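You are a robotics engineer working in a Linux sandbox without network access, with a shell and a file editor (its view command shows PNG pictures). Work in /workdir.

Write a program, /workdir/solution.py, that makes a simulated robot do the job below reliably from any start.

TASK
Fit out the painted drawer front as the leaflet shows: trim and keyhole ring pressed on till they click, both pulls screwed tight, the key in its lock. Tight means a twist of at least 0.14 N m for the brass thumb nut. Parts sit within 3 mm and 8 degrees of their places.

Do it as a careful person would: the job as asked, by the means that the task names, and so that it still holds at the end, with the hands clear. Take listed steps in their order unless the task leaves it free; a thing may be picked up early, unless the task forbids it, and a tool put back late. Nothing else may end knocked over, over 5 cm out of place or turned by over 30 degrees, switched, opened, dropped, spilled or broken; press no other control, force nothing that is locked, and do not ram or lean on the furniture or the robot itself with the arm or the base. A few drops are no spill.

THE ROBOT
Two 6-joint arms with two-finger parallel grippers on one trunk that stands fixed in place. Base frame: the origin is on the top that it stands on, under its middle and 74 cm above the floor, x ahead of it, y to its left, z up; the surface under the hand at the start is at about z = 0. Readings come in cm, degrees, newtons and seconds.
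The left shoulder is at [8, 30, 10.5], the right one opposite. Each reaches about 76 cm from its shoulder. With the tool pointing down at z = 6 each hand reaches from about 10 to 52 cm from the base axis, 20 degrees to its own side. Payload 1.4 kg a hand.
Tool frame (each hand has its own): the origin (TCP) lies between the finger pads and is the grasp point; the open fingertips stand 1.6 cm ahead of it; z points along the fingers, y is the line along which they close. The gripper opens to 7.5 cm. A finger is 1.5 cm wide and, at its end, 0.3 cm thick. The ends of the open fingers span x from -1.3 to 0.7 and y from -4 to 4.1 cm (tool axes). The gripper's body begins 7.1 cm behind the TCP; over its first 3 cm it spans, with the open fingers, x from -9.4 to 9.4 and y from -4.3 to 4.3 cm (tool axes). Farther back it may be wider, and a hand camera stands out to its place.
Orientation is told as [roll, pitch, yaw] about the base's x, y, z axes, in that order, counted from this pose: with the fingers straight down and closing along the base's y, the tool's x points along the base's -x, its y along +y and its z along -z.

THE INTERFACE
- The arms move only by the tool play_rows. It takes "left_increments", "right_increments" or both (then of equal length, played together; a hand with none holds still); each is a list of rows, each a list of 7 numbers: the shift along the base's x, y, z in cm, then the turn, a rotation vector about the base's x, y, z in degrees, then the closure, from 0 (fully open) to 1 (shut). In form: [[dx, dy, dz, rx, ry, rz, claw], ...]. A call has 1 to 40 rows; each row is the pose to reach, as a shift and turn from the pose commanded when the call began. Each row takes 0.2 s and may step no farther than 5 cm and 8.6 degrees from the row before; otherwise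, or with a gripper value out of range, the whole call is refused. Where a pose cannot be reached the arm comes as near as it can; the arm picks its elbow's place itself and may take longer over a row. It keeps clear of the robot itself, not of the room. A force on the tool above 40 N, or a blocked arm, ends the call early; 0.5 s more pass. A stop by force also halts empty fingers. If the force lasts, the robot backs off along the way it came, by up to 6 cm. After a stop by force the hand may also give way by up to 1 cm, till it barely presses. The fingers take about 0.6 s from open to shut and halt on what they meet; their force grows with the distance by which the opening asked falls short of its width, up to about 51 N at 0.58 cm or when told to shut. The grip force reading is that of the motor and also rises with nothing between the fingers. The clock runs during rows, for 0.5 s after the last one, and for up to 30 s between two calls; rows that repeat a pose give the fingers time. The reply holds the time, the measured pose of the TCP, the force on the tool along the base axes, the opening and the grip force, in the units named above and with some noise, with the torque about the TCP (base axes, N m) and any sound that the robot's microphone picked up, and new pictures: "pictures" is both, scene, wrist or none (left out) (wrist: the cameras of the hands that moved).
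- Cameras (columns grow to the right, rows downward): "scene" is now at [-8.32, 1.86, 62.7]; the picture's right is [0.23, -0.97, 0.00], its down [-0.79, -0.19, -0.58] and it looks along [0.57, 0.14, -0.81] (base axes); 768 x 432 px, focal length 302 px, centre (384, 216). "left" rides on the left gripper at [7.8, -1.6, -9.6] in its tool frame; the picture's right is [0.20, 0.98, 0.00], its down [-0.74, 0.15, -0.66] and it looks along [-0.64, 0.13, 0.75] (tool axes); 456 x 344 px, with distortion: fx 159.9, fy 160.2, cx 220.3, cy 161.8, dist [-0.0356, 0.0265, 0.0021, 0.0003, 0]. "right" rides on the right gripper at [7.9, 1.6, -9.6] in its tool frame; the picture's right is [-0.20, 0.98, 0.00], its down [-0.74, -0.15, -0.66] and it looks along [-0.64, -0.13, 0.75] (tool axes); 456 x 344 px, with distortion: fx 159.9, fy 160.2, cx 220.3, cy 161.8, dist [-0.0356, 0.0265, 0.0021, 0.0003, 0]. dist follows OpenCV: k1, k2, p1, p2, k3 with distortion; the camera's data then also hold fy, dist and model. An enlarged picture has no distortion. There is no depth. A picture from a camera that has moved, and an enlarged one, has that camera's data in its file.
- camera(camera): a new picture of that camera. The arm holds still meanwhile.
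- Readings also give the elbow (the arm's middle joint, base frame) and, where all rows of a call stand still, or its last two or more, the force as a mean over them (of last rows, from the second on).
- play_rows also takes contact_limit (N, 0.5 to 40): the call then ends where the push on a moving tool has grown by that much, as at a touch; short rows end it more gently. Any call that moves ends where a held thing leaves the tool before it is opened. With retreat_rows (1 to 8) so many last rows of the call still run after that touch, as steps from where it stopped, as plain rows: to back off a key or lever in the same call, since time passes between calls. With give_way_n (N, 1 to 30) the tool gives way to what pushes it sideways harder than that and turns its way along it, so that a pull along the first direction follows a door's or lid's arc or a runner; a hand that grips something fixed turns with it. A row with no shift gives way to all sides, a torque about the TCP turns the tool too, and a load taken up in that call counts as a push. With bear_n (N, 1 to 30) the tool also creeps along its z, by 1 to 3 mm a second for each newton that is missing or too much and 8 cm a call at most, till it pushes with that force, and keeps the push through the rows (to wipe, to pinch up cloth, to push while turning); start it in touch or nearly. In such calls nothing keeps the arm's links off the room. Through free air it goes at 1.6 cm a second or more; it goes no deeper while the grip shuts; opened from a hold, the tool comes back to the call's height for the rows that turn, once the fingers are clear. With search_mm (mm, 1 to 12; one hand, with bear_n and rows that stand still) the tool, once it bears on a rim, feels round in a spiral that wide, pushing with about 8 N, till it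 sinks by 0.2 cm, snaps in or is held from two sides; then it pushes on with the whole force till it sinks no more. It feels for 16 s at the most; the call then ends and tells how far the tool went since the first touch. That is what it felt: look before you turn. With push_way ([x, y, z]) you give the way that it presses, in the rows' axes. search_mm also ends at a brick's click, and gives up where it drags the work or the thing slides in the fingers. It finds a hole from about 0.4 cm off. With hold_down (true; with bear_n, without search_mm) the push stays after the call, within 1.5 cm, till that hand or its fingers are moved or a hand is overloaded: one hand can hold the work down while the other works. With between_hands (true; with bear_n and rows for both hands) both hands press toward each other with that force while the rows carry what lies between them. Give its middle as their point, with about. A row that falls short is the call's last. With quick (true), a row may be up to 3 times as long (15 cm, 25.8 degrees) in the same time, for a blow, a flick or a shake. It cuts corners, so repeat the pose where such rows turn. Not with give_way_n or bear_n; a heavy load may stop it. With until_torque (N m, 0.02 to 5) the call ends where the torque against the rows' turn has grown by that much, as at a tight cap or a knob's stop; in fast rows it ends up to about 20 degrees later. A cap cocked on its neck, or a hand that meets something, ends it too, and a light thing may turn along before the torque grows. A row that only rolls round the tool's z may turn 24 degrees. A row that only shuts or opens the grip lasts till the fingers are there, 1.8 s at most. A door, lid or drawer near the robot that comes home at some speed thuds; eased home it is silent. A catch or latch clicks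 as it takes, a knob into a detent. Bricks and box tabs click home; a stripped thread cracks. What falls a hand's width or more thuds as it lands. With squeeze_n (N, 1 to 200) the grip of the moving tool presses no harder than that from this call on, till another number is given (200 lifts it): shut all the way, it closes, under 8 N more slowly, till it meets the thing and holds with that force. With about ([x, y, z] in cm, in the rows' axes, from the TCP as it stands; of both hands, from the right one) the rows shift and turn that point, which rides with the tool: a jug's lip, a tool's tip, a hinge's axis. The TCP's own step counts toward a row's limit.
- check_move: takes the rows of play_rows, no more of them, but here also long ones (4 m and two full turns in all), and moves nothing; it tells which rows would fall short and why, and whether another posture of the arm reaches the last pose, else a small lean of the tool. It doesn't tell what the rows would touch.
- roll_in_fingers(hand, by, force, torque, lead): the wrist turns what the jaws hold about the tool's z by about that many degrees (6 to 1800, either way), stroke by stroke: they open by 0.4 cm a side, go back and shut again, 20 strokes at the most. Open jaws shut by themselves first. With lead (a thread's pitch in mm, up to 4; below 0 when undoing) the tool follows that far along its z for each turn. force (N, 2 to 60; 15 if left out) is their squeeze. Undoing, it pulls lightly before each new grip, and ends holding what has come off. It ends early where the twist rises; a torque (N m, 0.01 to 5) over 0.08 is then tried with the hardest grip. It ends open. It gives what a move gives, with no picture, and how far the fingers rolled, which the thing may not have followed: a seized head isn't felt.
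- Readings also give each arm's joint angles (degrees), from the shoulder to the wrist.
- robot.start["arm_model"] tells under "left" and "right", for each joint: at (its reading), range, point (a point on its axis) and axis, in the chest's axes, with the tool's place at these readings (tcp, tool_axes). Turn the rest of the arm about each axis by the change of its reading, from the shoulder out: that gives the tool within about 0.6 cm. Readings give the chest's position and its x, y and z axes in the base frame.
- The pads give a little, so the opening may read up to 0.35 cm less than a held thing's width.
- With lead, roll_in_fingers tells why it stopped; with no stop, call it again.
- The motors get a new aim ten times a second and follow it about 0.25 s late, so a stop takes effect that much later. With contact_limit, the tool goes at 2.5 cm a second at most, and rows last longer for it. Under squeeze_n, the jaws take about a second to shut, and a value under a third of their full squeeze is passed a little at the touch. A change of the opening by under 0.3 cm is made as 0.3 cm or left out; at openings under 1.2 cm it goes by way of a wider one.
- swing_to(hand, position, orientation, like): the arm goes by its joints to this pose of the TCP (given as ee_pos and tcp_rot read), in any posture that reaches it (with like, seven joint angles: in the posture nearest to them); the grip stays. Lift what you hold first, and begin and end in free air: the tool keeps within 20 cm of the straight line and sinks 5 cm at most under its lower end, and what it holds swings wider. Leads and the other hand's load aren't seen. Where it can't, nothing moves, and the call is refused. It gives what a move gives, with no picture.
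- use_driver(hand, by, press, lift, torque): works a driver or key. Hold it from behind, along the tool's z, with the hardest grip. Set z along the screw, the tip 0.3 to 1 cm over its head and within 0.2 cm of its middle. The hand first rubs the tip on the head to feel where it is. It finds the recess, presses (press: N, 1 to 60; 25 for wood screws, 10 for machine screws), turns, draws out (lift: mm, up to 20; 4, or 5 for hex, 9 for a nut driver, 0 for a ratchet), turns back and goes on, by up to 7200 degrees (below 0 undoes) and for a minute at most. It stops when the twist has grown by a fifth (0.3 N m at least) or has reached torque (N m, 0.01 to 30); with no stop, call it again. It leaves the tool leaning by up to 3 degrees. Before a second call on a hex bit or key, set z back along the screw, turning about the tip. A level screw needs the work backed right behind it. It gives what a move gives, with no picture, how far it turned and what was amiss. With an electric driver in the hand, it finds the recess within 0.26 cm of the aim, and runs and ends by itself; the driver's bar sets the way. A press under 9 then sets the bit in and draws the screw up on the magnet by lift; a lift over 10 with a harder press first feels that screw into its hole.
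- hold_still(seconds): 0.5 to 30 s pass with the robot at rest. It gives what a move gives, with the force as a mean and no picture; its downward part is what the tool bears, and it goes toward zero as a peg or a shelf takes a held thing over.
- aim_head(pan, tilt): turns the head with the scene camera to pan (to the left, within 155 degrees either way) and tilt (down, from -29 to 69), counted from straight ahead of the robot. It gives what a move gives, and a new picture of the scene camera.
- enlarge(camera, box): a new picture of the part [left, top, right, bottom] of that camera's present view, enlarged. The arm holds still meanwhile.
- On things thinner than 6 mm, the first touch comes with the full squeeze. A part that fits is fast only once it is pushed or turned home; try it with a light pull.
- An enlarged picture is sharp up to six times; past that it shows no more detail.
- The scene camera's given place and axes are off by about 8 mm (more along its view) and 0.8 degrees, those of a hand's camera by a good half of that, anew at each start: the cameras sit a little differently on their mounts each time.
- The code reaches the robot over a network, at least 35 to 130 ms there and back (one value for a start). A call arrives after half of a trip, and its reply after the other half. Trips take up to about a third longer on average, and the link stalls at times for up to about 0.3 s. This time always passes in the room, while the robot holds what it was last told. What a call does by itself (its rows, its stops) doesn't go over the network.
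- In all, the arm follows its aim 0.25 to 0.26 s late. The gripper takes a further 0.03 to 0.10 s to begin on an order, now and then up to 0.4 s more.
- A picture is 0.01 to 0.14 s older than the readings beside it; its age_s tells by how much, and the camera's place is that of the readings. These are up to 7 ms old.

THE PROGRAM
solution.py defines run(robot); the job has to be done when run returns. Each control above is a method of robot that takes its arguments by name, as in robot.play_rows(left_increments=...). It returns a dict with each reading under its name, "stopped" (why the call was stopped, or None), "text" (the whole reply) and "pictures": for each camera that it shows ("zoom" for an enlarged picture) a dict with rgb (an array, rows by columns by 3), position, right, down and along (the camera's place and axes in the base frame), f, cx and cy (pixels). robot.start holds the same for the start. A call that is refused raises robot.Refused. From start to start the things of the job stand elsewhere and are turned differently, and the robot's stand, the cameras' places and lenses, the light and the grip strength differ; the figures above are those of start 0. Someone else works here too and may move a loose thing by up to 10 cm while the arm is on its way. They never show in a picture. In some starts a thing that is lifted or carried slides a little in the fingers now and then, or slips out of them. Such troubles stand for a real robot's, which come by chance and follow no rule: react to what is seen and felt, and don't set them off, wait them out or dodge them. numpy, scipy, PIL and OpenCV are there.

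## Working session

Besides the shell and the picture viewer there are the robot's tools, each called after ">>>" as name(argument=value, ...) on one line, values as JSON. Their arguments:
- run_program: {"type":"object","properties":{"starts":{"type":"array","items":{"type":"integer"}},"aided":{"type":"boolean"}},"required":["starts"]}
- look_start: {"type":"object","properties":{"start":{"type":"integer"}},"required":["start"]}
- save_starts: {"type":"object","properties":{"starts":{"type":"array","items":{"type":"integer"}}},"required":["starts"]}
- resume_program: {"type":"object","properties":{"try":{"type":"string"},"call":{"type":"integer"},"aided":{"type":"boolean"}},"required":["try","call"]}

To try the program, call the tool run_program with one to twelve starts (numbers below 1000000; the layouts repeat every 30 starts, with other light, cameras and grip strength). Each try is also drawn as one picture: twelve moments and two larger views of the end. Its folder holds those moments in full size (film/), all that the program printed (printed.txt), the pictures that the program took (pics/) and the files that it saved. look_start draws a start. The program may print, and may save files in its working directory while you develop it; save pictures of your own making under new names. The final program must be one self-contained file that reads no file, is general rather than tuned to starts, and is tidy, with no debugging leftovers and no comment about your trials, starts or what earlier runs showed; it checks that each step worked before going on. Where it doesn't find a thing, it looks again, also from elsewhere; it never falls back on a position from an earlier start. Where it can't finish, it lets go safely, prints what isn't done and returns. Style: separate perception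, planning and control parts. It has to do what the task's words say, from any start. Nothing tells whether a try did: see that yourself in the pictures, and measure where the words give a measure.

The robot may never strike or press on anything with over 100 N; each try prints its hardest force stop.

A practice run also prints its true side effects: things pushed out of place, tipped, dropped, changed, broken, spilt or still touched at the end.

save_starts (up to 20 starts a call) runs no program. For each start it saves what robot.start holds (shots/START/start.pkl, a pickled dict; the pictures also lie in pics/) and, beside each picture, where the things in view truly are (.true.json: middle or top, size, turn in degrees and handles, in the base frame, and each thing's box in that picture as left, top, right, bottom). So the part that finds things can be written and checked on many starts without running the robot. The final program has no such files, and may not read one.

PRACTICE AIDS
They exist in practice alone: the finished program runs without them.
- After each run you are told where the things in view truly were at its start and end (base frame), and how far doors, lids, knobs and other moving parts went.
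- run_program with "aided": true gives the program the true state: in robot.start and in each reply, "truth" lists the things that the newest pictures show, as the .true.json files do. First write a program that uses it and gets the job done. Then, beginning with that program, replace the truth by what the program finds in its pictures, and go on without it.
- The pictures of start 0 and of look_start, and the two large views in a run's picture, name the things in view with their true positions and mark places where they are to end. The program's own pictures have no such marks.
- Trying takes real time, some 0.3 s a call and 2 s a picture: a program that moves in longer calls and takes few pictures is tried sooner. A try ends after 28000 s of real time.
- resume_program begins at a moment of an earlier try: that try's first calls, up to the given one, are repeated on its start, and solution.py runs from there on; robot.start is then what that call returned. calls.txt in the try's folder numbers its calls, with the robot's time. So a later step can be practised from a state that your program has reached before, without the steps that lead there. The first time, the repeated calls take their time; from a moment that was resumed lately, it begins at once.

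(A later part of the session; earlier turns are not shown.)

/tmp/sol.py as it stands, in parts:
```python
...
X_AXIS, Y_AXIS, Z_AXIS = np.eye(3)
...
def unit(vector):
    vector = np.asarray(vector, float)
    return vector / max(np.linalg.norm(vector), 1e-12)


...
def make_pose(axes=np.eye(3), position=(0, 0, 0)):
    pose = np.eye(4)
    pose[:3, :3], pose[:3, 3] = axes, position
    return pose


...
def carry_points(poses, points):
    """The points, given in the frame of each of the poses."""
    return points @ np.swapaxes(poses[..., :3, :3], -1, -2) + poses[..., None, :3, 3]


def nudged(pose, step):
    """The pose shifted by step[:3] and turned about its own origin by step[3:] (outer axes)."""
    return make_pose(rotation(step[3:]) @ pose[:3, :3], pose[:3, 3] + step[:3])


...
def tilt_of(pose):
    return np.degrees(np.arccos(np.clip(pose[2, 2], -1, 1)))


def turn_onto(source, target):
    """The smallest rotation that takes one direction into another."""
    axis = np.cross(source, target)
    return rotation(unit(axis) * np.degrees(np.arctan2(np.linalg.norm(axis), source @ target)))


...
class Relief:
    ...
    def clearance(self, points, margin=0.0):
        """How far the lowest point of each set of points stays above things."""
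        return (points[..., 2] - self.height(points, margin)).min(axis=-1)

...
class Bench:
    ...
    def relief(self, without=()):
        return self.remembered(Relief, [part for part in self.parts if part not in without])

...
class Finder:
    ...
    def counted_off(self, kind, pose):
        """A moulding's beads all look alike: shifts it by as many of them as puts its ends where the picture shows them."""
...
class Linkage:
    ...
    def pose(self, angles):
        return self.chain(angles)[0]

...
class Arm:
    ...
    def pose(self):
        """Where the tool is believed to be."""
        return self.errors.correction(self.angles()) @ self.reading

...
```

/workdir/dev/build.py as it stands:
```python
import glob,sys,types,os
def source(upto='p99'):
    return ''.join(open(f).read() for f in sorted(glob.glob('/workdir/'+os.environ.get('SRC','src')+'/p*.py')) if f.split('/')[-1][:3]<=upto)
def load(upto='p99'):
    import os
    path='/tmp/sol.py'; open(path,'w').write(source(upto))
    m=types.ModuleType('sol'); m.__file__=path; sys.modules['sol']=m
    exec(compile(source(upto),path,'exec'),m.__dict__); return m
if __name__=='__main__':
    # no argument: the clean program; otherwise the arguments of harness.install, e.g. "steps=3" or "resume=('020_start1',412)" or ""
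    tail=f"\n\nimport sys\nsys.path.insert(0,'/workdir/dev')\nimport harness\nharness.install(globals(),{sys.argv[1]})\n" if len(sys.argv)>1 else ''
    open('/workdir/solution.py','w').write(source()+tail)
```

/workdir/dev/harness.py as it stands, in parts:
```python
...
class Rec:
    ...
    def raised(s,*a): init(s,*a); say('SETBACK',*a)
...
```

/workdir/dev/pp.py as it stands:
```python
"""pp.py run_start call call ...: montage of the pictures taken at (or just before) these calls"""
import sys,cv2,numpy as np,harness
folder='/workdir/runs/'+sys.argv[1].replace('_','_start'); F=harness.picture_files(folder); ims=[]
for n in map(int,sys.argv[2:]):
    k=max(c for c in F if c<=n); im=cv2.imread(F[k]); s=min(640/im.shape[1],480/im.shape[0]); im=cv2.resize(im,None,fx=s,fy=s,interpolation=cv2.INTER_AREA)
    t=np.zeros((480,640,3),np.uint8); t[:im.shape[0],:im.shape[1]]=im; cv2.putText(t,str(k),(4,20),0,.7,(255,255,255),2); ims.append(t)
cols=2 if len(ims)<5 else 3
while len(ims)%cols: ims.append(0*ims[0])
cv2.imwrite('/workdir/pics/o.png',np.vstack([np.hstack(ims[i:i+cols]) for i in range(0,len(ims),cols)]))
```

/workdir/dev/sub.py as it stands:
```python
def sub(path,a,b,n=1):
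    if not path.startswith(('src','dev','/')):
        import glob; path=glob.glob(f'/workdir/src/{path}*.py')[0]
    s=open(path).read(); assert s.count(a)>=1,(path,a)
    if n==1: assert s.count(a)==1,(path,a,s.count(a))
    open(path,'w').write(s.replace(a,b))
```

```bash
cd /workdir; cat src/p35*.py
```

```text
# ======================================================================================
# Perception: finding the kit and its loose parts
# ======================================================================================

# The tones of the parts' materials, how widely they scatter, and the materials that have them.
LOOKS = [((0.28, 1.0, 2.35), (0.07, 0.22, 0.17), ("brass", "brass_face", "bore", "gold", "orange")),
         ((0.29, 0.41, 2.05), (0.06, 0.1, 0.17), ("walnut", "walnut_side")),
         ((-0.7, -0.18, 2.3), (0.2, 0.2, 0.18), ("teal", "teal_side")),
         ((0.0, 0.03, 2.43), (0.04, 0.09, 0.15), MIRRORING)]
LOOK_OF = np.array([next((i for i, look in enumerate(LOOKS) if name in look[2]), -1) for name in MATERIALS])
KEY_LOOK = LOOK_OF[MATERIALS.index("key")]
SAY_OF = np.array([{"key_face": 0.3, "key_rim": 0.5}.get(name, 1) for name in MATERIALS], np.float32)
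GROUND_SCATTER = np.array([0.035, 0.08, 0.13], np.float32)
SEARCHED = rectangle(28, 52, (6, 0))


def within(points, outline):
    return np.all((points[..., :2] > outline.min(axis=0)) & (points[..., :2] < outline.max(axis=0)), axis=-1)


def socket_of(kind, pose):
    """The holder or the lock, if this is the key and it stands there."""
    return next((socket for socket in KEY_SOCKETS
                 if kind is KEY and tilt_of(pose) < 45 and np.linalg.norm((pose - socket)[:2, 3]) < 0.8), None)


def in_holder(kind, pose):
    return socket_of(kind, pose) is KEY_IN_HOLDER


def is_astray(kind, pose):
    """Whether a part lies on the board, but not in one of its places."""
    return within(pose[:3, 3], BOARD_OUTLINE) and not any(kind.is_on(pose, seat) for seat in kind.seats)


def could_lie(kind, pose):
    """Away from the board, the key lies flat or stands on the rim of its bow."""
    unpropped = pose[2, 3] < SHEET_LEVEL + 1 and (abs(pose[2, 0]) > 0.93 or abs(pose[2, 0]) < 0.2 and pose[2, 2] > 0.1)
    return within(pose[:3, 3], SEARCHED) and (kind is not KEY or unpropped or within(pose[:3, 3], BOARD_OUTLINE * [1.3, 1.1]))


def leeway(kind, pose):
    """The covariance of the pose of a part that is believed to rest so."""
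    if socket_of(kind, pose) is not None:
        rise, tilt = (0.02, 3) if in_holder(kind, pose) else (0.15, 1.5)
        return spread(np.array([0.03, 0.03, rise]), np.array([tilt, tilt, 10]), lever=Z_AXIS)
    if kind is KEY:
        tilt = 3 if abs(pose[2, 0]) > 0.99 else 15
        return spread(np.array([0.5, 0.5, 0.15]), np.array([tilt, tilt, 10]), lever=KEY_BOW / 2 * pose[:3, 2])
    propped = is_astray(kind, pose) and apply(pose, kind.shape.points)[:, 2].min() > 0.3
    tilt = 8 if propped or tilt_of(pose) > 5 else 3
    return spread(np.array([0.5, 0.5, 0.4 if propped else 0.15]), np.array([tilt, tilt, 10]))


def find_kit(view):
    """The fit of the kit to a view given in the base frame, by way of the board's paint."""
    cell, half = 0.5, 140
    places = np.dstack([*(np.indices((2 * half, 2 * half)) - half) * cell + [[[30]], [[0]]],
                        np.full((2 * half, 2 * half), -TABLE_LEVEL)])
    pixels = view.project(places)
    warmth = tones(view.sample(pixels))[..., :2].sum(axis=2)
    painted = (warmth > np.median(warmth) + 0.7) & view.inside(pixels)
    guesses = []
    for yaw in range(-45, 46, 3):
        stencil = np.zeros((121, 121), np.float32)
        corners = apply(flat_pose(0, 0, 0, yaw), at_height(BOARD_OUTLINE, 0))[:, 1::-1] / cell + 60
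        cv2.fillPoly(stencil, [np.round(corners).astype(np.int32)], 1)
        stencil = 2 * stencil - cv2.dilate(stencil, np.ones((9, 9)))
        cover = cv2.filter2D(painted.astype(np.float32), -1, stencil, borderType=cv2.BORDER_CONSTANT)
        guesses.append((cover.max(), flat_pose(*places.reshape(-1, 3)[cover.argmax()], yaw)))
    guess = max(guesses, key=lambda guess: guess[0])[1]
    return fit_shape([view], KIT, guess, spread(np.array([1.5, 1.5, 0.8]), np.array([0.8, 0.8, 2])), 9, enough=0.8, tries=12)


def find_leaflet(view):
    """The pose of the leaflet that stands behind the sheet, by the brightness of its margin."""
    along, ends = np.linspace(0.05, 0.95, 10), np.ones(10)
    shares, widths = np.r_[along, along, ends, 0 * ends], np.r_[ends, -ends, 2 * along - 1, 2 * along - 1]
    outward = leaflet_points(np.repeat([0, 0, 1, -1], 10) / 60, np.repeat([1, -1, 0, 0], 10) / 42)
    places = np.array(list(itertools.product(np.arange(23.5, 36, 0.4), np.arange(-25, 25, 0.5), [TABLE_LEVEL])))
    guesses = []
    for yaw in range(-10, 11, 2):
        inner, outer = (view.project(places[:, None] + apply(flat_pose(0, 0, 0, yaw), leaflet_points(shares, widths) + side * outward))
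                        for side in SIGNS[::-1])
        steps = np.clip(tones(view.sample(inner))[..., 2] - tones(view.sample(outer))[..., 2], -0.1, 0.1)
        scores = (steps * view.inside(outer)).sum(axis=1)
        guesses.append((scores.max(), flat_pose(*places[scores.argmax()], yaw)))
    return max(guesses, key=lambda guess: guess[0])[1]


def smooth_field(places, values, scatter, usual):
    """A polynomial function of place through most of the usual values, which stays level beyond them."""
    places = np.clip(places[:, :2], places[usual, :2].min(axis=0), places[usual, :2].max(axis=0))
    x, y = ((places - places[usual].mean(axis=0)) / (places[usual].std(axis=0) + 2)).T.astype(np.float32)
    terms = np.stack([np.ones_like(x), x, y, x * x, x * y, y * y, x ** 3, x ** 4], axis=1)
    middle, some = np.median(values[usual], axis=0), np.flatnonzero(usual)[::usual.sum() // 2000 + 1]
    factors = np.zeros((8, 3))
    for width in (8, 5, 3, 2, 1.5, 1.5):
        misses = (values[some] - middle - terms[some] @ factors) / (scatter * width)
        weighted = terms[some] / (1 + (misses ** 2).sum(axis=1, keepdims=True)) ** 2
        factors = np.linalg.solve(weighted.T @ terms[some] + 2 * np.eye(8), weighted.T @ (values[some] - middle))
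    return middle + terms @ factors.astype(np.float32)


class Finder:
    """Finds the parts that a view shows besides the known scenery and the bodies of the robot."""

    def __init__(self, view, scenery, relief, robot):
        self.view, self.scenery, self.relief, self.robot = view, [(scenery, np.eye(4))], relief, robot
        self.coarse = coarse = view.halved() if view.focal > 250 else view
        drawing = Drawing(coarse, self.scenery + robot)
        materials, self.levels = drawing.material_map(), drawing.level_map()
        self.places = coarse.on_level(np.dstack(np.indices(materials.shape)[::-1]) + 0.5, self.levels[..., None])
        tone = tones(coarse.smooth)
        sheet = materials == MATERIALS.index("sheet")
        if sheet.sum() > 200:
            tone += tones(COLOURS["sheet"]) - np.median(tone[sheet], axis=0)
        self.table = materials == MATERIALS.index("table")
        self.strangeness = np.full(materials.shape, np.nan, np.float32)
        for name in (*GROUNDS, "ply_edge", "block_side", "paint_side"):
            shown = materials == MATERIALS.index(name)
            usual = within(self.places[shown], rectangle(24, 49, (3, 0)))
            if usual.sum() > 30:
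                expected = smooth_field(self.places[shown], tone[shown], GROUND_SCATTER, usual)
                self.strangeness[shown] = np.linalg.norm((tone[shown] - expected) / GROUND_SCATTER, axis=1)
        unlike = np.array([np.linalg.norm((tone - np.float32(mean)) / np.float32(scatter), axis=2) for mean, scatter, _ in LOOKS])
        glaring = tone[..., 2] > LOOKS[KEY_LOOK][0][2]
        unlike[KEY_LOOK, glaring] = np.linalg.norm((tone[glaring] - LOOKS[KEY_LOOK][0])[:, :2] / LOOKS[KEY_LOOK][1][:2], axis=1)
        odds = np.nan_to_num(np.minimum(self.strangeness, 4.0) - unlike)
        on_parts = np.minimum(unlike[:KEY_LOOK].min(axis=0), 4.0) - unlike[KEY_LOOK]
        odds[KEY_LOOK] = np.where(LOOK_OF[materials] >= 0, on_parts, cv2.dilate(odds[KEY_LOOK], np.ones((3, 3))))
        self.odds = np.clip(odds / 1.5, -1, 1)
        borders = cv2.morphologyEx(materials, cv2.MORPH_GRADIENT, np.ones((3, 3))) > 0
        self.odds[:, borders] *= 0.45

    def compare(self, earlier, covered):
        """On the board, brass hardly stands out by its colour; so there it goes by the changes since an earlier view
        from the same spot, except where the covered bodies are."""
        tone, pixels, earlier = tones(self.coarse.smooth), earlier.project(self.places) / 2, earlier.halved()
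        tone -= cv2.blur(np.clip(tone - tones(earlier.sample(pixels)), -0.1, 0.1), (45, 45))
        change = np.min([np.linalg.norm((tone - tones(earlier.sample(pixels + step))) / GROUND_SCATTER, axis=2)
                         for step in itertools.product((-0.8, 0, 0.8), repeat=2)], axis=0)
        hidden = cv2.dilate((Drawing(self.coarse, covered).ids > 0).astype(np.uint8), np.ones((5, 5)))
        board = within(self.places, BOARD_OUTLINE) & (self.levels >= 0) & (hidden == 0)
        self.odds[:, board] = np.clip(change[board] - 1.5, -1, 1)

    def clutter(self):
        """A relief of the foreign things on the table, whose height is guessed."""
        pixels = self.coarse.project(Relief.places())
        foreign = self.coarse.sample(pixels, (self.table & (self.strangeness > 2.5)).astype(np.uint8)) * self.coarse.inside(pixels)
        foreign = cv2.morphologyEx(foreign, cv2.MORPH_OPEN, Relief.brush(0.9))
        foreign = cv2.morphologyEx(foreign, cv2.MORPH_CLOSE, np.ones((31, 31)))
        relief = Relief()
        relief.heights += 4 * foreign
        return relief

    def stencils(self, kind, pose):
        """The corner of a window round the part, and for each look the pixels in it that would have it."""
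        low, high = self.coarse.window(apply(pose, kind.shape.corners), 1)
        materials = Drawing(self.coarse.cropped(low, high), [(kind.shape, pose)]).material_map()
        looks = LOOK_OF[materials]
        return low, [(look, (looks == look) * SAY_OF[materials]) for look in np.unique(looks) if look >= 0]

    def support(self, kind, pose, reach):
        """The best shift of the part within the reach, the pixels that then speak for it, and its area."""
        low, stencils = self.stencils(kind, pose)
        if not stencils:
            return np.zeros(2), 0, 1
        first = np.maximum(low - reach, 0)
        last = low + stencils[0][1].shape[::-1] + reach
        window = np.s_[first[1]:last[1], first[0]:last[0]]
        odds = self.odds[(slice(None), *window)]
        higher = self.levels[window] > apply(pose, kind.shape.points)[:, 2].min() + 0.5
        least = np.where(higher, -0.15, -1).astype(np.float32)
        shared = odds[[look for look, _ in stencils]].max(axis=0)
        votes = sum(cv2.matchTemplate(np.maximum((odds[look] + shared) / 2, least), stencil, cv2.TM_CCORR)
                    for look, stencil in stencils)
        _, most, _, corner = cv2.minMaxLoc(votes)
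        return first + corner - low, most, sum(stencil.sum() for _, stencil in stencils)

    def guesses(self, kind, rows, columns):
        """The likeliest poses of a kind of part on a blob of pixels."""
        pixels, level = np.c_[columns, rows] + 0.5, self.levels[rows, columns].min()
        places = self.coarse.on_level(pixels, level + 0.7)
        middle, centre = places.mean(axis=0), (kind.shape.low + kind.shape.high) / 2
        along = np.linalg.eigh(np.cov(places[:, :2].T))[1][:, 1]
        reach = np.maximum(np.ptp(pixels, axis=0) / 2, 2.2 * (kind is KEY) * self.coarse.scale(middle)).astype(int) + 3
        best, step = [], 30 if max(kind.shape.high - kind.shape.low) < 4 else 10 if kind is KEY else 15
        for tilt, roll in itertools.product(kind.rests, kind.rolls):
            found = []
            for yaw in np.arange(0, 360 / (kind.symmetry if tilt % 180 == 0 else 1), step):
                turns = [np.degrees(np.arctan2(along[1], along[0])) + yaw, tilt, roll]
                axes = Rotation.from_euler("ZYZ", turns, degrees=True).as_matrix()
                height = level - ((kind.shape.points - centre) @ axes[2]).min()
                pose = make_pose(axes, self.coarse.on_level(pixels.mean(axis=0), height) - axes @ centre)
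                shift, votes, area = self.support(kind, pose, reach)
                if area > 6 * len(pixels) and kind is not KEY:
                    break
                target = self.coarse.on_level(pixels.mean(axis=0) + shift, height)
                found.append((votes / self.coarse.scale(middle) ** 2, votes / area, make_pose(axes, target - axes @ centre)))
            best += sorted(found, key=lambda guess: -guess[0])[:1 + (tilt % 180 > 0) if kind.spins > 1 else 4]
        return best

    def counted_off(self, kind, pose):
        """A moulding's beads all look alike: shifts it by as many of them as puts its ends where the picture shows them."""
        beads, shifts = round(2 * kind.shape.high[1]), np.arange(-4, 5) * BEAD_PITCH
        middles = np.outer(np.arange(beads + 8) - (beads + 7) / 2, BEAD_PITCH * Y_AXIS)
        places = apply(pose, middles[:, None] + box_points((-0.35, -0.2, 0.1), (0.35, 0.2, 1.0)))
        pixels = self.coarse.project(places)
        odds = self.coarse.sample(pixels, self.odds[:2].max(axis=0)) * self.coarse.inside(pixels)
        sums = np.convolve(odds.reshape(-1, 4, 2).min(axis=2).mean(axis=1), np.ones(beads), "valid")
        return pose @ flat_pose(0, shifts[np.argmax(sums - 0.25 * np.abs(shifts))], 0)

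    def fitted(self, kind, pose, expected=False):
        """The part of this kind that fits best near the pose. If it isn't expected there, its colours must fit too."""
        if kind is KEY and tilt_of(pose) < 30 and socket_of(kind, pose) is None:
            return Part(kind, pose, 0.0)
        width = 0.7 * self.view.scale(pose[:3, 3])
        view = self.view.cropped(*self.view.window(apply(pose, kind.shape.corners), width + 12))
        fit = fit_shape([view], kind.shape, pose, leeway(kind, pose), width, self.scenery, self.robot,
                        SURE_QUALITY if expected else 0, 12 if kind is KEY else 5)
        if kind in MOULDINGS:
            fit.pose = self.counted_off(kind, fit.pose)
        _, votes, area = self.support(kind, fit.pose, 0)
        quality = fit.match * (1 if expected else min(1, max(votes, 0) / area / 0.6))
        return Part(kind, fit.pose, quality, max(votes, 1) * (max(fit.match, 0.01) / self.coarse.scale(pose[:3, 3])) ** 2)

    def refitted(self, part):
        """The part as this picture shows it, if it still lies about where it was believed to."""
        socket = socket_of(part.kind, part.pose)
        if socket is not None:
            return max((self.fitted(KEY, pose, True) for pose in turns_of(socket, 8)[:4]), key=lambda fit: fit.quality)
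        best = self.fitted(part.kind, part.pose, True)
        while LEAST_QUALITY < best.quality < 0.85:
            better = self.fitted(part.kind, best.pose, True)
            if better.quality < best.quality + 0.03:
                break
            best = better
        return best

    def tumbled(self, part):
        """The best fit of a small round part about where it was seen, whichever way up it lies."""
        shape = part.kind.shape
        turns = [rotation(yaw * Z_AXIS) @ rotation(tilt * Y_AXIS)
                 for tilt in part.kind.rests for yaw in range(0, 360 if tilt else 1, 30)]
        poses = [make_pose(axes, part.middle() - axes @ (shape.low + shape.high) / 2) for axes in turns]
        fits = [self.refitted(Part(part.kind, landing)) for pose in poses for landing in self.landings(part.kind, pose)]
        return max(fits, key=lambda fit: fit.quality, default=part)

    def landings(self, kind, pose):
        """Where, along the line of sight, a part may have come to rest: on things, or over the pegs of a seat."""
        poses = self.relief.landings(kind.shape, pose, pose[:3, 3] - self.view.pose[:3, 3])
        seats = [raised(seat, height) for seat in kind.seats if kind is not KEY for height in (0.1, kind.entry - 0.1)]
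        return poses + [seat for seat in seats if np.abs(kind.hole_offsets(pose, seat)[:, :2]).max() < 1.2]

    def explain(self, kinds, rows, columns):
        """The parts that could make a blob, the likeliest first."""
        guesses = [(*guess, kind) for kind in kinds for guess in self.guesses(kind, rows, columns)
                   if guess[1] > 0.15 and could_lie(kind, guess[2])]
        most = max((guess[0] for guess in guesses), default=0)
        parts = [self.fitted(kind, landing) for area, _, pose, kind in guesses if area > 0.55 * most
                 for landing in self.landings(kind, pose)]
        parts = [part for part in parts
                 if part.quality > LEAST_QUALITY and self.view.shows(part.outline()) and could_lie(part.kind, part.pose)]
        return sorted(parts, key=lambda part: -part.evidence)

    def strike_out(self, part, blobs):
        drawn = Drawing(self.coarse, [(part.kind.shape, part.pose)]).ids > 0
        about = cv2.dilate(drawn.astype(np.uint8), np.ones((5, 5))) > 0
        self.odds[:, drawn], self.strangeness[about], blobs[about] = 0, 0, 0

    def search(self, kinds, expected=()):
        """For each thing in view that may be one of these kinds of part, the ways to explain it."""
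        looks = list({LOOK_OF[MATERIALS.index(piece.material)] for kind in kinds for piece in kind.shape.pieces} - {-1})
        blobs = ((self.odds[looks].max(axis=0) > 0.5) & within(self.places, SEARCHED)).astype(np.uint8)
        blobs = cv2.morphologyEx(cv2.morphologyEx(blobs, cv2.MORPH_CLOSE, np.ones((3, 3))), cv2.MORPH_OPEN, np.ones((3, 3)))
        refits = [self.refitted(part) for part in expected]
        things = [[part] for part in refits if part.is_sure()]
        for thing in things:
            self.strike_out(thing[0], blobs)
        for _ in range(60):
            count, labels, sizes, middles = cv2.connectedComponentsWithStats(blobs)
            areas = [size / self.coarse.scale(self.places[int(row), int(column)]) ** 2
                     for size, (column, row) in zip(sizes[1:, cv2.CC_STAT_AREA], middles[1:])]
            if count < 2 or max(areas) < 1.0:
                break
            rows, columns = np.nonzero(labels == 1 + np.argmax(areas))
            parts = self.explain(kinds, rows, columns)
            if parts:
                things.append(parts)
                self.strike_out(parts[0], blobs)
            else:
                blobs[rows, columns] = 0
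        for part in refits:
            same = [thing for thing in things if np.linalg.norm(thing[0].middle() - part.middle()) < 1.5]
            if not same:
                things.append([part])
            elif part.quality > LEAST_QUALITY and not part.is_sure():
                same[0][:] = sorted([*same[0], part], key=lambda other: -other.evidence)
        return things


def survey(bench, view, robot, doubted=(), earlier=None):
    """Adds to the bench the parts that the view shows, and looks anew at those in doubt.

    `earlier` may give a view from the same spot, and the parts that had been fitted by then.
    """
    kinds = [kind for kind in LEAFLET_ORDER if kind is not KEY and bench.free_seats(kind)] or [KEY]
    hidden = (Drawing(view, robot).ids > 0).astype(np.uint8)
    plain = [part for part in bench.loose() if view.shows(part.outline()) and view.scale(part.middle()) > 10
             and view.sample(view.project(part.outline()[None]), hidden).mean() < 0.2]
    expected = [part for part in bench.loose() if part in doubted or part in plain and part.quality < SURE_QUALITY]
    finder = Finder(view, bench.scenery(expected), bench.relief(expected), robot)
    if earlier:
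        newer = [part for part in bench.parts if part not in earlier[1] + expected]
        finder.compare(earlier[0], robot + [(part.kind.shape, part.pose) for part in newer])
    if KEY in kinds and all(part in expected for part in bench.loose(KEY)):
        expected += [part for part in (Part(KEY, socket) for socket in KEY_SOCKETS) if view.shows(part.outline())]
    bench.revise(finder.search(kinds, expected), expected)
    return finder
```

```bash
cd /workdir; cat src/p28*.py; grep -n "def moulding_pieces" -A16 src/p25_kit.py
```

```text
class Relief:
    """The heights of things that stand on the table, on a grid."""
    CELL, CORNER, CELLS = 0.15, np.array([-36.0, -66.0]), (560, 880)

    def __init__(self, pieces=()):
        self.heights = np.full(self.CELLS, TABLE_LEVEL, np.float32)
        for piece in sorted(pieces, key=lambda piece: piece.points[:, 2].max()):
            cells = (((piece.points[:, :2] - self.CORNER) / self.CELL - 0.5)[:, ::-1] * 16).astype(np.int32)
            outline = cv2.convexHull(cells) if piece.normal is None else cells
            cv2.fillPoly(self.heights, [outline], float(piece.points[:, 2].max()), shift=4)
        self.widened = {}

    @classmethod
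    def places(cls):
        """The middle of each cell, on the table."""
        grid = (np.stack(np.indices(cls.CELLS, np.float32), axis=-1) + 0.5) * cls.CELL + cls.CORNER
        return np.dstack([grid, np.full(cls.CELLS, TABLE_LEVEL)])

    @classmethod
    def brush(cls, radius):
        size = 2 * int(round(radius / cls.CELL)) + 1
        return cv2.getStructuringElement(cv2.MORPH_ELLIPSE, (size, size))

    def height(self, points, margin=0.0):
        """The greatest height within the margin round each point; with a margin below zero, the least."""
        if margin not in self.widened:
            self.widened[margin] = (cv2.dilate if margin > 0 else cv2.erode)(self.heights, self.brush(abs(margin)))
        rows, columns = (np.clip(((points[..., axis] - self.CORNER[axis]) / self.CELL).astype(int), 0, self.CELLS[axis] - 1)
                         for axis in range(2))
        return self.widened[margin][rows, columns]

    def clearance(self, points, margin=0.0):
        """How far the lowest point of each set of points stays above things."""
        return (points[..., 2] - self.height(points, margin)).min(axis=-1)

    def unsunk(self, shape, pose):
        """The pose, raised where it has been measured a little too low."""
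        depth = -self.clearance(apply(pose, shape.skin), -0.3)
        return raised(pose, depth * (0 < depth < 0.45))

    def landings(self, shape, pose, way):
        """The poses, along the way through the given one, in which the shape comes to lie on something."""
        way = way / -way[2]
        poses = np.array([shifted(pose, way * depth) for depth in np.arange(-6, 6, 0.2)])
        rooms = self.clearance(carry_points(poses, shape.skin), -0.15)
        touches = np.flatnonzero((rooms[:-1] > 0) & (rooms[1:] <= 0))
        return [shifted(poses[index], way * min(rooms[index], 0.2)) for index in touches]

    def flat_spots(self, radius):
        """Places on and in front of the sheet where a disc of that radius would lie flat."""
        spots = np.array(list(itertools.product(np.arange(-18, 20), np.arange(-40, 41))))
        disc = np.vstack([circle(r, count=int(10 * r) + 1) for r in np.arange(radius, 0, -0.6)])
        heights = self.height(spots[:, None] + disc, 0.45)
        return np.c_[spots, heights[:, 0]][np.ptp(heights, axis=1) < 0.05]


class Bench:
    """What is known to be on the table."""

    def __init__(self):
        self.parts, self.refuted, self.made = [], [], {}
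        self.leaflet, self.clutter = [], Relief()
        self.expect_key()

    def expect_key(self):
        """The key is hard to make out from afar, so it is looked for in its holder."""
        if not any(part.kind is KEY for part in self.parts):
            self.parts.append(Part(KEY, KEY_IN_HOLDER, 1.0))

    def loose(self, kind=None):
        return [part for part in self.parts if part.seat is None and kind in (None, part.kind)]

    def fitted(self):
        return [part for part in self.parts if part.seat is not None]

    def free_seats(self, kind):
        return [seat for seat in kind.seats if not any(part.seat is seat for part in self.parts)]

    def seats_under(self, part):
        return [seat for seat in self.free_seats(part.kind) if part.kind.is_on(part.pose, seat)]

    def knows_all(self, quality=0.0):
        """Whether as many loose parts have been seen, and that well, as the board has free seats for."""
        return sum(part.quality > quality for part in self.loose()) == sum(len(self.free_seats(kind)) for kind in LEAFLET_ORDER)

    def forget(self, part):
        self.parts = [other for other in self.parts if other is not part]

    def refute(self, part):
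        """Forgets a part that hasn't been where or as it was seen, and distrusts its place."""
        self.forget(part)
        self.refuted.append(part.middle())

    def doubts(self, part):
        return sum(np.linalg.norm(place - part.middle()) < 2 for place in self.refuted)

    def revise(self, things, outdated):
        """Takes in newly seen things, each a list of the parts that it may be, the likeliest first.

        Each thing becomes one part at most, and of each kind no more are kept than the board has seats for.
        """
        things = things + [[part] for part in self.loose() if part not in outdated]
        options = []
        for index, thing in enumerate(things):
            options += [(part.quality * (part.evidence / thing[0].evidence) ** 2 * 0.8 ** self.doubts(part), index, part)
                        for part in thing]
        chosen = {}
        for merit, index, part in sorted(options, key=lambda option: -option[0]):
            room = len(self.free_seats(part.kind)) - sum(other.kind is part.kind for other in chosen.values())
            if index not in chosen and room > 0 and merit > LEAST_QUALITY:
                chosen[index] = part
        self.parts = self.fitted() + list(chosen.values())

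    def remembered(self, make, parts):
        key = (make, len(self.leaflet), *((part.kind.name, part.pose.tobytes(), part.seat is None) for part in parts))
        if key not in self.made:
            pieces = KIT.pieces + self.leaflet
            for part in parts:
                pieces += moved(part.kind.shape.pieces, part.pose, 0 if part.seat is None else 0.3)
            self.made = dict([*self.made.items()][-3:] + [(key, make(pieces))])
        return self.made[key]

    def scenery(self, without=()):
        """The kit and the parts as one shape, in which the edges of loose parts don't count."""
        return self.remembered(Shape, [part for part in self.parts if part not in without])

    def relief(self, without=()):
        return self.remembered(Relief, [part for part in self.parts if part not in without])
70:def moulding_pieces(length):
71-    pieces = prism(rectangle(0.785, length / 2 - 0.02), 0, 1.03, "walnut", "walnut_side")
72-    for y in np.linspace(-1, 1, length) * (length / 2 - 0.595):
73-        pieces += bead(0.437, 1.14, 0.22, "gold", (0, y))
74-    return pieces
75-
76-
77-def disc(radius, height, side, end):
78-    return face(circle(radius), 0, end, -1) + lathe([(radius, 0), (radius, height)], side) + face(circle(radius), height, end)
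79-
80-
81-def washer(radius, bore, height, side, end):
82-    return disc(radius, height, side, end) + face(circle(bore), height, "bore") + face(circle(bore), 0, "bore", -1)
83-
84-
85-def rosette_pieces():
86-    pieces = disc(1.69, 1.07, "walnut_side", "walnut") + bead(0.48, 1.24, 0.24, "orange")
```

```bash
cd /workdir/dev; cat collect.py | head -50; python3 pp.py 035_78 481 485 489 524
```

```text
"""collect.py run_start first until [key]: saves the views of all surveys of a replay to pics/views/"""
from replay import *
import pickle, drop, re
NAME,first,until=sys.argv[1],int(sys.argv[2]),int(sys.argv[3]); OUT=[]; sv=sol.survey
def survey(bench,view,robot,doubted=()):
    OUT.append(dict(name=NAME+'@%d'%CUR['r'].n,view=(view.rgb,view.focal,view.centre,view.pose.copy()),robot=[(s.pieces,T) for s,T in robot],leaflet=bench.leaflet,
      parts=[(LEAFLET_ORDER.index(p.kind),p.pose.copy(),p.quality,p.evidence,None if p.seat is None else [s is p.seat for s in p.kind.seats].index(True)) for p in bench.parts]))
    return sv(bench,view,robot,doubted)
sol.survey=survey
search=sol.Finder.search
if 'key' in sys.argv: sol.Finder.search=lambda s,kinds,*a: search(s,[KEY] if len(kinds)>1 else kinds,*a)
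drop.replayed(G,'/workdir/runs/'+NAME.replace('_','_start'),CUR)
replay(NAME,until,first); print(NAME,[d['name'][7:] for d in OUT])
os.makedirs('../pics/views',exist_ok=True)
for d in OUT: pickle.dump(d,open('../pics/views/'+d['name']+'.pkl','wb'))
```

View /workdir/pics/o.png

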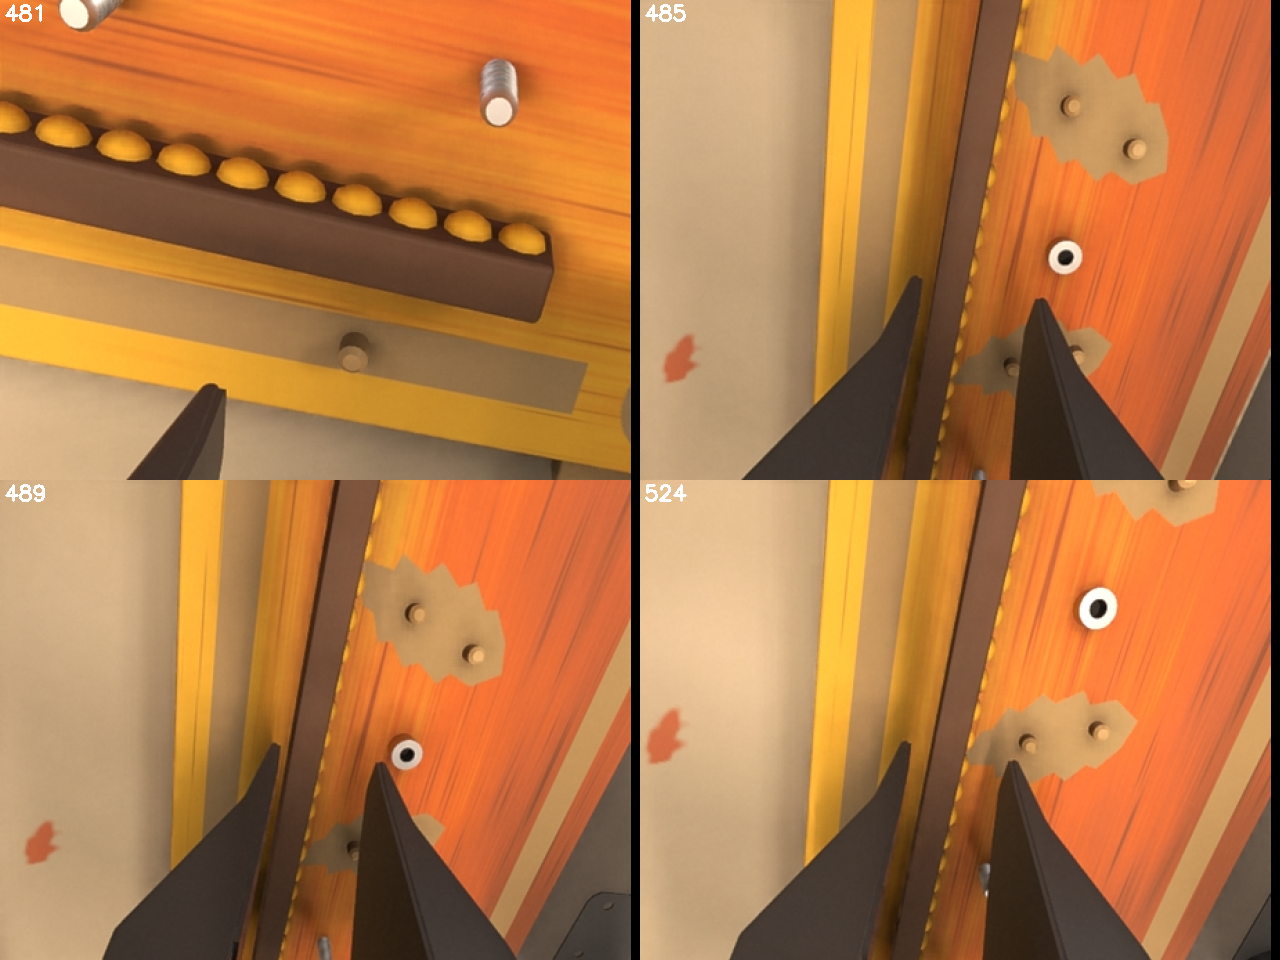

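```bash
cd /workdir/dev; cat sub.py; python3 - <<'E'
from sub import sub
sub('p28','''    def flat_spots(self, radius):''','''    def bedded(self, shape, pose):
        """The pose of a thing that is long in y, pitched and lowered till it lies as low as it can."""
        along = unit(pose[:3, 1] * [1, 1, 0])
        level = make_pose(turn_onto(pose[:3, 1], along) @ pose[:3, :3], pose[:3, 3])
        poses = np.array([nudged(level, np.r_[0, 0, 0, pitch * np.cross(along, Z_AXIS)]) for pitch in np.arange(-25, 25, 0.25)])
        rooms = self.clearance(carry_points(poses, shape.skin), -0.15)
        return raised(poses[rooms.argmax()], -rooms.max())

    def flat_spots(self, radius):''')
sub('p35','''            fit.pose = self.counted_off(kind, fit.pose)
''','''            fit.pose = self.counted_off(kind, fit.pose)
            fit.pose = self.relief.bedded(kind.shape, fit.pose) if tilt_of(fit.pose) > 45 else fit.pose
''')
E
cat ../src/p10*.py | sed -n 1,100p; cat roll_test.py
```

```text
def sub(path,a,b,n=1):
    if not path.startswith(('src','dev','/')):
        import glob; path=glob.glob(f'/workdir/src/{path}*.py')[0]
    s=open(path).read(); assert s.count(a)>=1,(path,a)
    if n==1: assert s.count(a)==1,(path,a,s.count(a))
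    open(path,'w').write(s.replace(a,b))

# ======================================================================================
# Geometry
# ======================================================================================

X_AXIS, Y_AXIS, Z_AXIS = np.eye(3)
UPWARD = np.r_[Z_AXIS, 0, 0, 0]
FINGERS_DOWN = np.diag([-1.0, 1.0, -1.0])


def unit(vector):
    vector = np.asarray(vector, float)
    return vector / max(np.linalg.norm(vector), 1e-12)


def rotation(vector):
    """The rotation matrix of a rotation vector."""
    return cv2.Rodrigues(np.radians(np.asarray(vector, float)))[0]


def rotation_vector(matrix):
    return np.degrees(Rotation.from_matrix(matrix).as_rotvec())


def make_pose(axes=np.eye(3), position=(0, 0, 0)):
    pose = np.eye(4)
    pose[:3, :3], pose[:3, 3] = axes, position
    return pose


def flat_pose(x, y, z, yaw=0.0):
    return make_pose(rotation(yaw * Z_AXIS), (x, y, z))


def inverse(pose):
    return make_pose(pose[:3, :3].T, -pose[:3, :3].T @ pose[:3, 3])


def apply(pose, points):
    return np.asarray(points, float) @ pose[:3, :3].T + pose[:3, 3]


def carry_points(poses, points):
    """The points, given in the frame of each of the poses."""
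    return points @ np.swapaxes(poses[..., :3, :3], -1, -2) + poses[..., None, :3, 3]


def nudged(pose, step):
    """The pose shifted by step[:3] and turned about its own origin by step[3:] (outer axes)."""
    return make_pose(rotation(step[3:]) @ pose[:3, :3], pose[:3, 3] + step[:3])


def shifted(pose, shift):
    return make_pose(position=shift) @ pose


def raised(pose, height):
    return shifted(pose, height * Z_AXIS)


def turned_about(pose, centre, turn):
    """The pose, turned about the upright line through the centre."""
    return flat_pose(*centre, turn) @ shifted(pose, -centre)


def turns_of(pose, count):
    """The pose, turned about its own z in so many equal steps."""
    return np.array([pose @ flat_pose(0, 0, 0, 360 * index / count) for index in range(count)])


def nearest_turn(pose, count, other):
    """Of so many equal turns of the pose about its own z, the one that is most like the other pose."""
    return max(turns_of(pose, count), key=lambda turned: turned[:3, 0] @ other[:3, 0])


def step_between(start, end):
    """The step for which nudged(start, step) is end."""
    return np.r_[end[:3, 3] - start[:3, 3], rotation_vector(end[:3, :3] @ start[:3, :3].T)]


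def yaw_of(pose):
    return np.degrees(np.arctan2(pose[1, 0], pose[0, 0]))


def tilt_of(pose):
    return np.degrees(np.arccos(np.clip(pose[2, 2], -1, 1)))


def turn_onto(source, target):
    """The smallest rotation that takes one direction into another."""
    axis = np.cross(source, target)
    return rotation(unit(axis) * np.degrees(np.arctan2(np.linalg.norm(axis), source @ target)))


def carried_to(lever):
    """The matrix that turns a body's small step at one point into its step at a point a lever away."""
    matrix = np.eye(6)
    matrix[:3, 3:] = np.radians(np.cross(np.eye(3), lever)).T
    return matrix

from plan_test import *
def case(kx,ky,kind,x,y,z,yaw,tilt,done):
    b=Bench(); b.parts=nominal()
    mine=[p for p in b.parts if p.kind is kind]
    for k in LEAFLET_ORDER[:LEAFLET_ORDER.index(kind)]:
        for p in b.loose(k): p.seat=p.pose=b.free_seats(k)[0]
    if done: mine[0].seat=mine[0].pose=b.free_seats(kind)[0]
    part=mine[1]; part.pose=lay(kind,x,y,z,yaw,tilt)
    line=f'{kx},{ky} {kind.name[:5]} ({x},{y}) yaw{yaw} t{tilt}:'
    for n in range(5):
        t=time.time(); sp=spaces_for(kx,ky,b,[part]); pl=MovePlanner(kind,b.free_seats(kind),sp)
        m=pl.roll_over(part.pose) if part.has_fallen_over() else pl.best(part.pose,[],{s:x.linkage.pose(PARKED) for s,x in sp.items()})
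        if pl.is_blocked(m):
            d=pl.drag(rolled(part.pose,-roll_of(part.pose)*part.has_fallen_over())); line+=f' blocked({m.cost:.0f})'
            if d is None: line+=' nodrag'; break
            line+=f' drag{d.cost:.0f}'; part.pose=shifted(part.pose,(d.goal-d.source)[:3,3]); continue
        line+=f' {m.side[0]}{m.cost:.0f} h{apply(m.tool(),FINGER_SAMPLES)[:,2].min()-apply(m.source,kind.shape.points)[:,2].min():.2f}({lean(m.tool()):.0f}>{lean(m.goal@m.grasp):.0f})'
        if not np.isfinite(m.cost): line+=' FAIL'; break
        if m.seat is not None: break
        part.pose=toppled(kind,m.goal)
        line+=f'@{m.goal[:3,3].round(0).astype(int).tolist()}y{yaw_of(m.goal):.0f}r{roll_of(m.goal):.0f}>{roll_of(part.pose):.0f} z{apply(part.pose,kind.shape.points)[:,2].min():.2f} {time.time()-t:.1f}s'
    print(line)
print(SHEET_LEVEL,TABLE_LEVEL)
for kx,ky in ((29.2,2),(29.2,22),(24.2,12)):
    for tilt in (90,-90,180):
        case(kx,ky,SHORT_MOULDING,5.6,27,-2,70,tilt,0)
        case(kx,ky,LONG_MOULDING,4.1,0,0,5,tilt,1)
    for tilt in (90,-90,180): case(kx,ky,LONG_MOULDING,-12.5,-1,TABLE_LEVEL,0,tilt,1); case(kx,ky,LONG_MOULDING,-11.4,-1,TABLE_LEVEL,0,tilt,1)
    case(kx,ky,LONG_MOULDING,14.6,0,-2,0,90,0)
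    case(kx,ky,LONG_MOULDING,19.4,0,-2,0,180,1)
```

```bash
cd /workdir; cat > dev/drop_plan.txt <<'E'
{94:'Ls Ls Ss Ss', 95:'Ss Ss Ss Ss', 96:'gt Pt Bt Kt', 97:'ga Pa Ba Na Ka', 98:'gl Bt Nt Kl', 99:'ga Ba Na Kt', 100:'gt ga Kl Kt', 101:'Pl Bl Na Na Ka', 102:'lt rt Ka Ka', 103:'Nt Nt Nt Na Kt', 104:'Rt Ra gt Kt'}
E
python3 dev/build.py "only={94:'LLSS',95:'LLSS',96:'lrgPPBBK',97:'lrgPPBBNK',98:'gPPBBNNK',99:'gPPBBNK',100:'lrgK',101:'PPBBNNK',102:'lrgK',103:'gPPBBNNNNK',104:'SSRRRRgK'},wall=3300,extra='drop'"; cp -r src src_036; cd dev; timeout 300 python3 find_test.py 2>&1 | tail -5
```

```text
17_58 3s ok12 ?roset(25,-30)t174q0.67
17_64 4s ok14 tilt90:nut(23,44)t1q0.59
17_77 4s ok13 ?nut(-7,35)t124q0.31
17_85 2s ok10 ?nut(8,28)t0q0.44
17_99 2s ok11 ?roset(8,-50)t178q0.41 ?roset(4,-50)t177q0.38 ?ring(2,-7)t44q0.33
```

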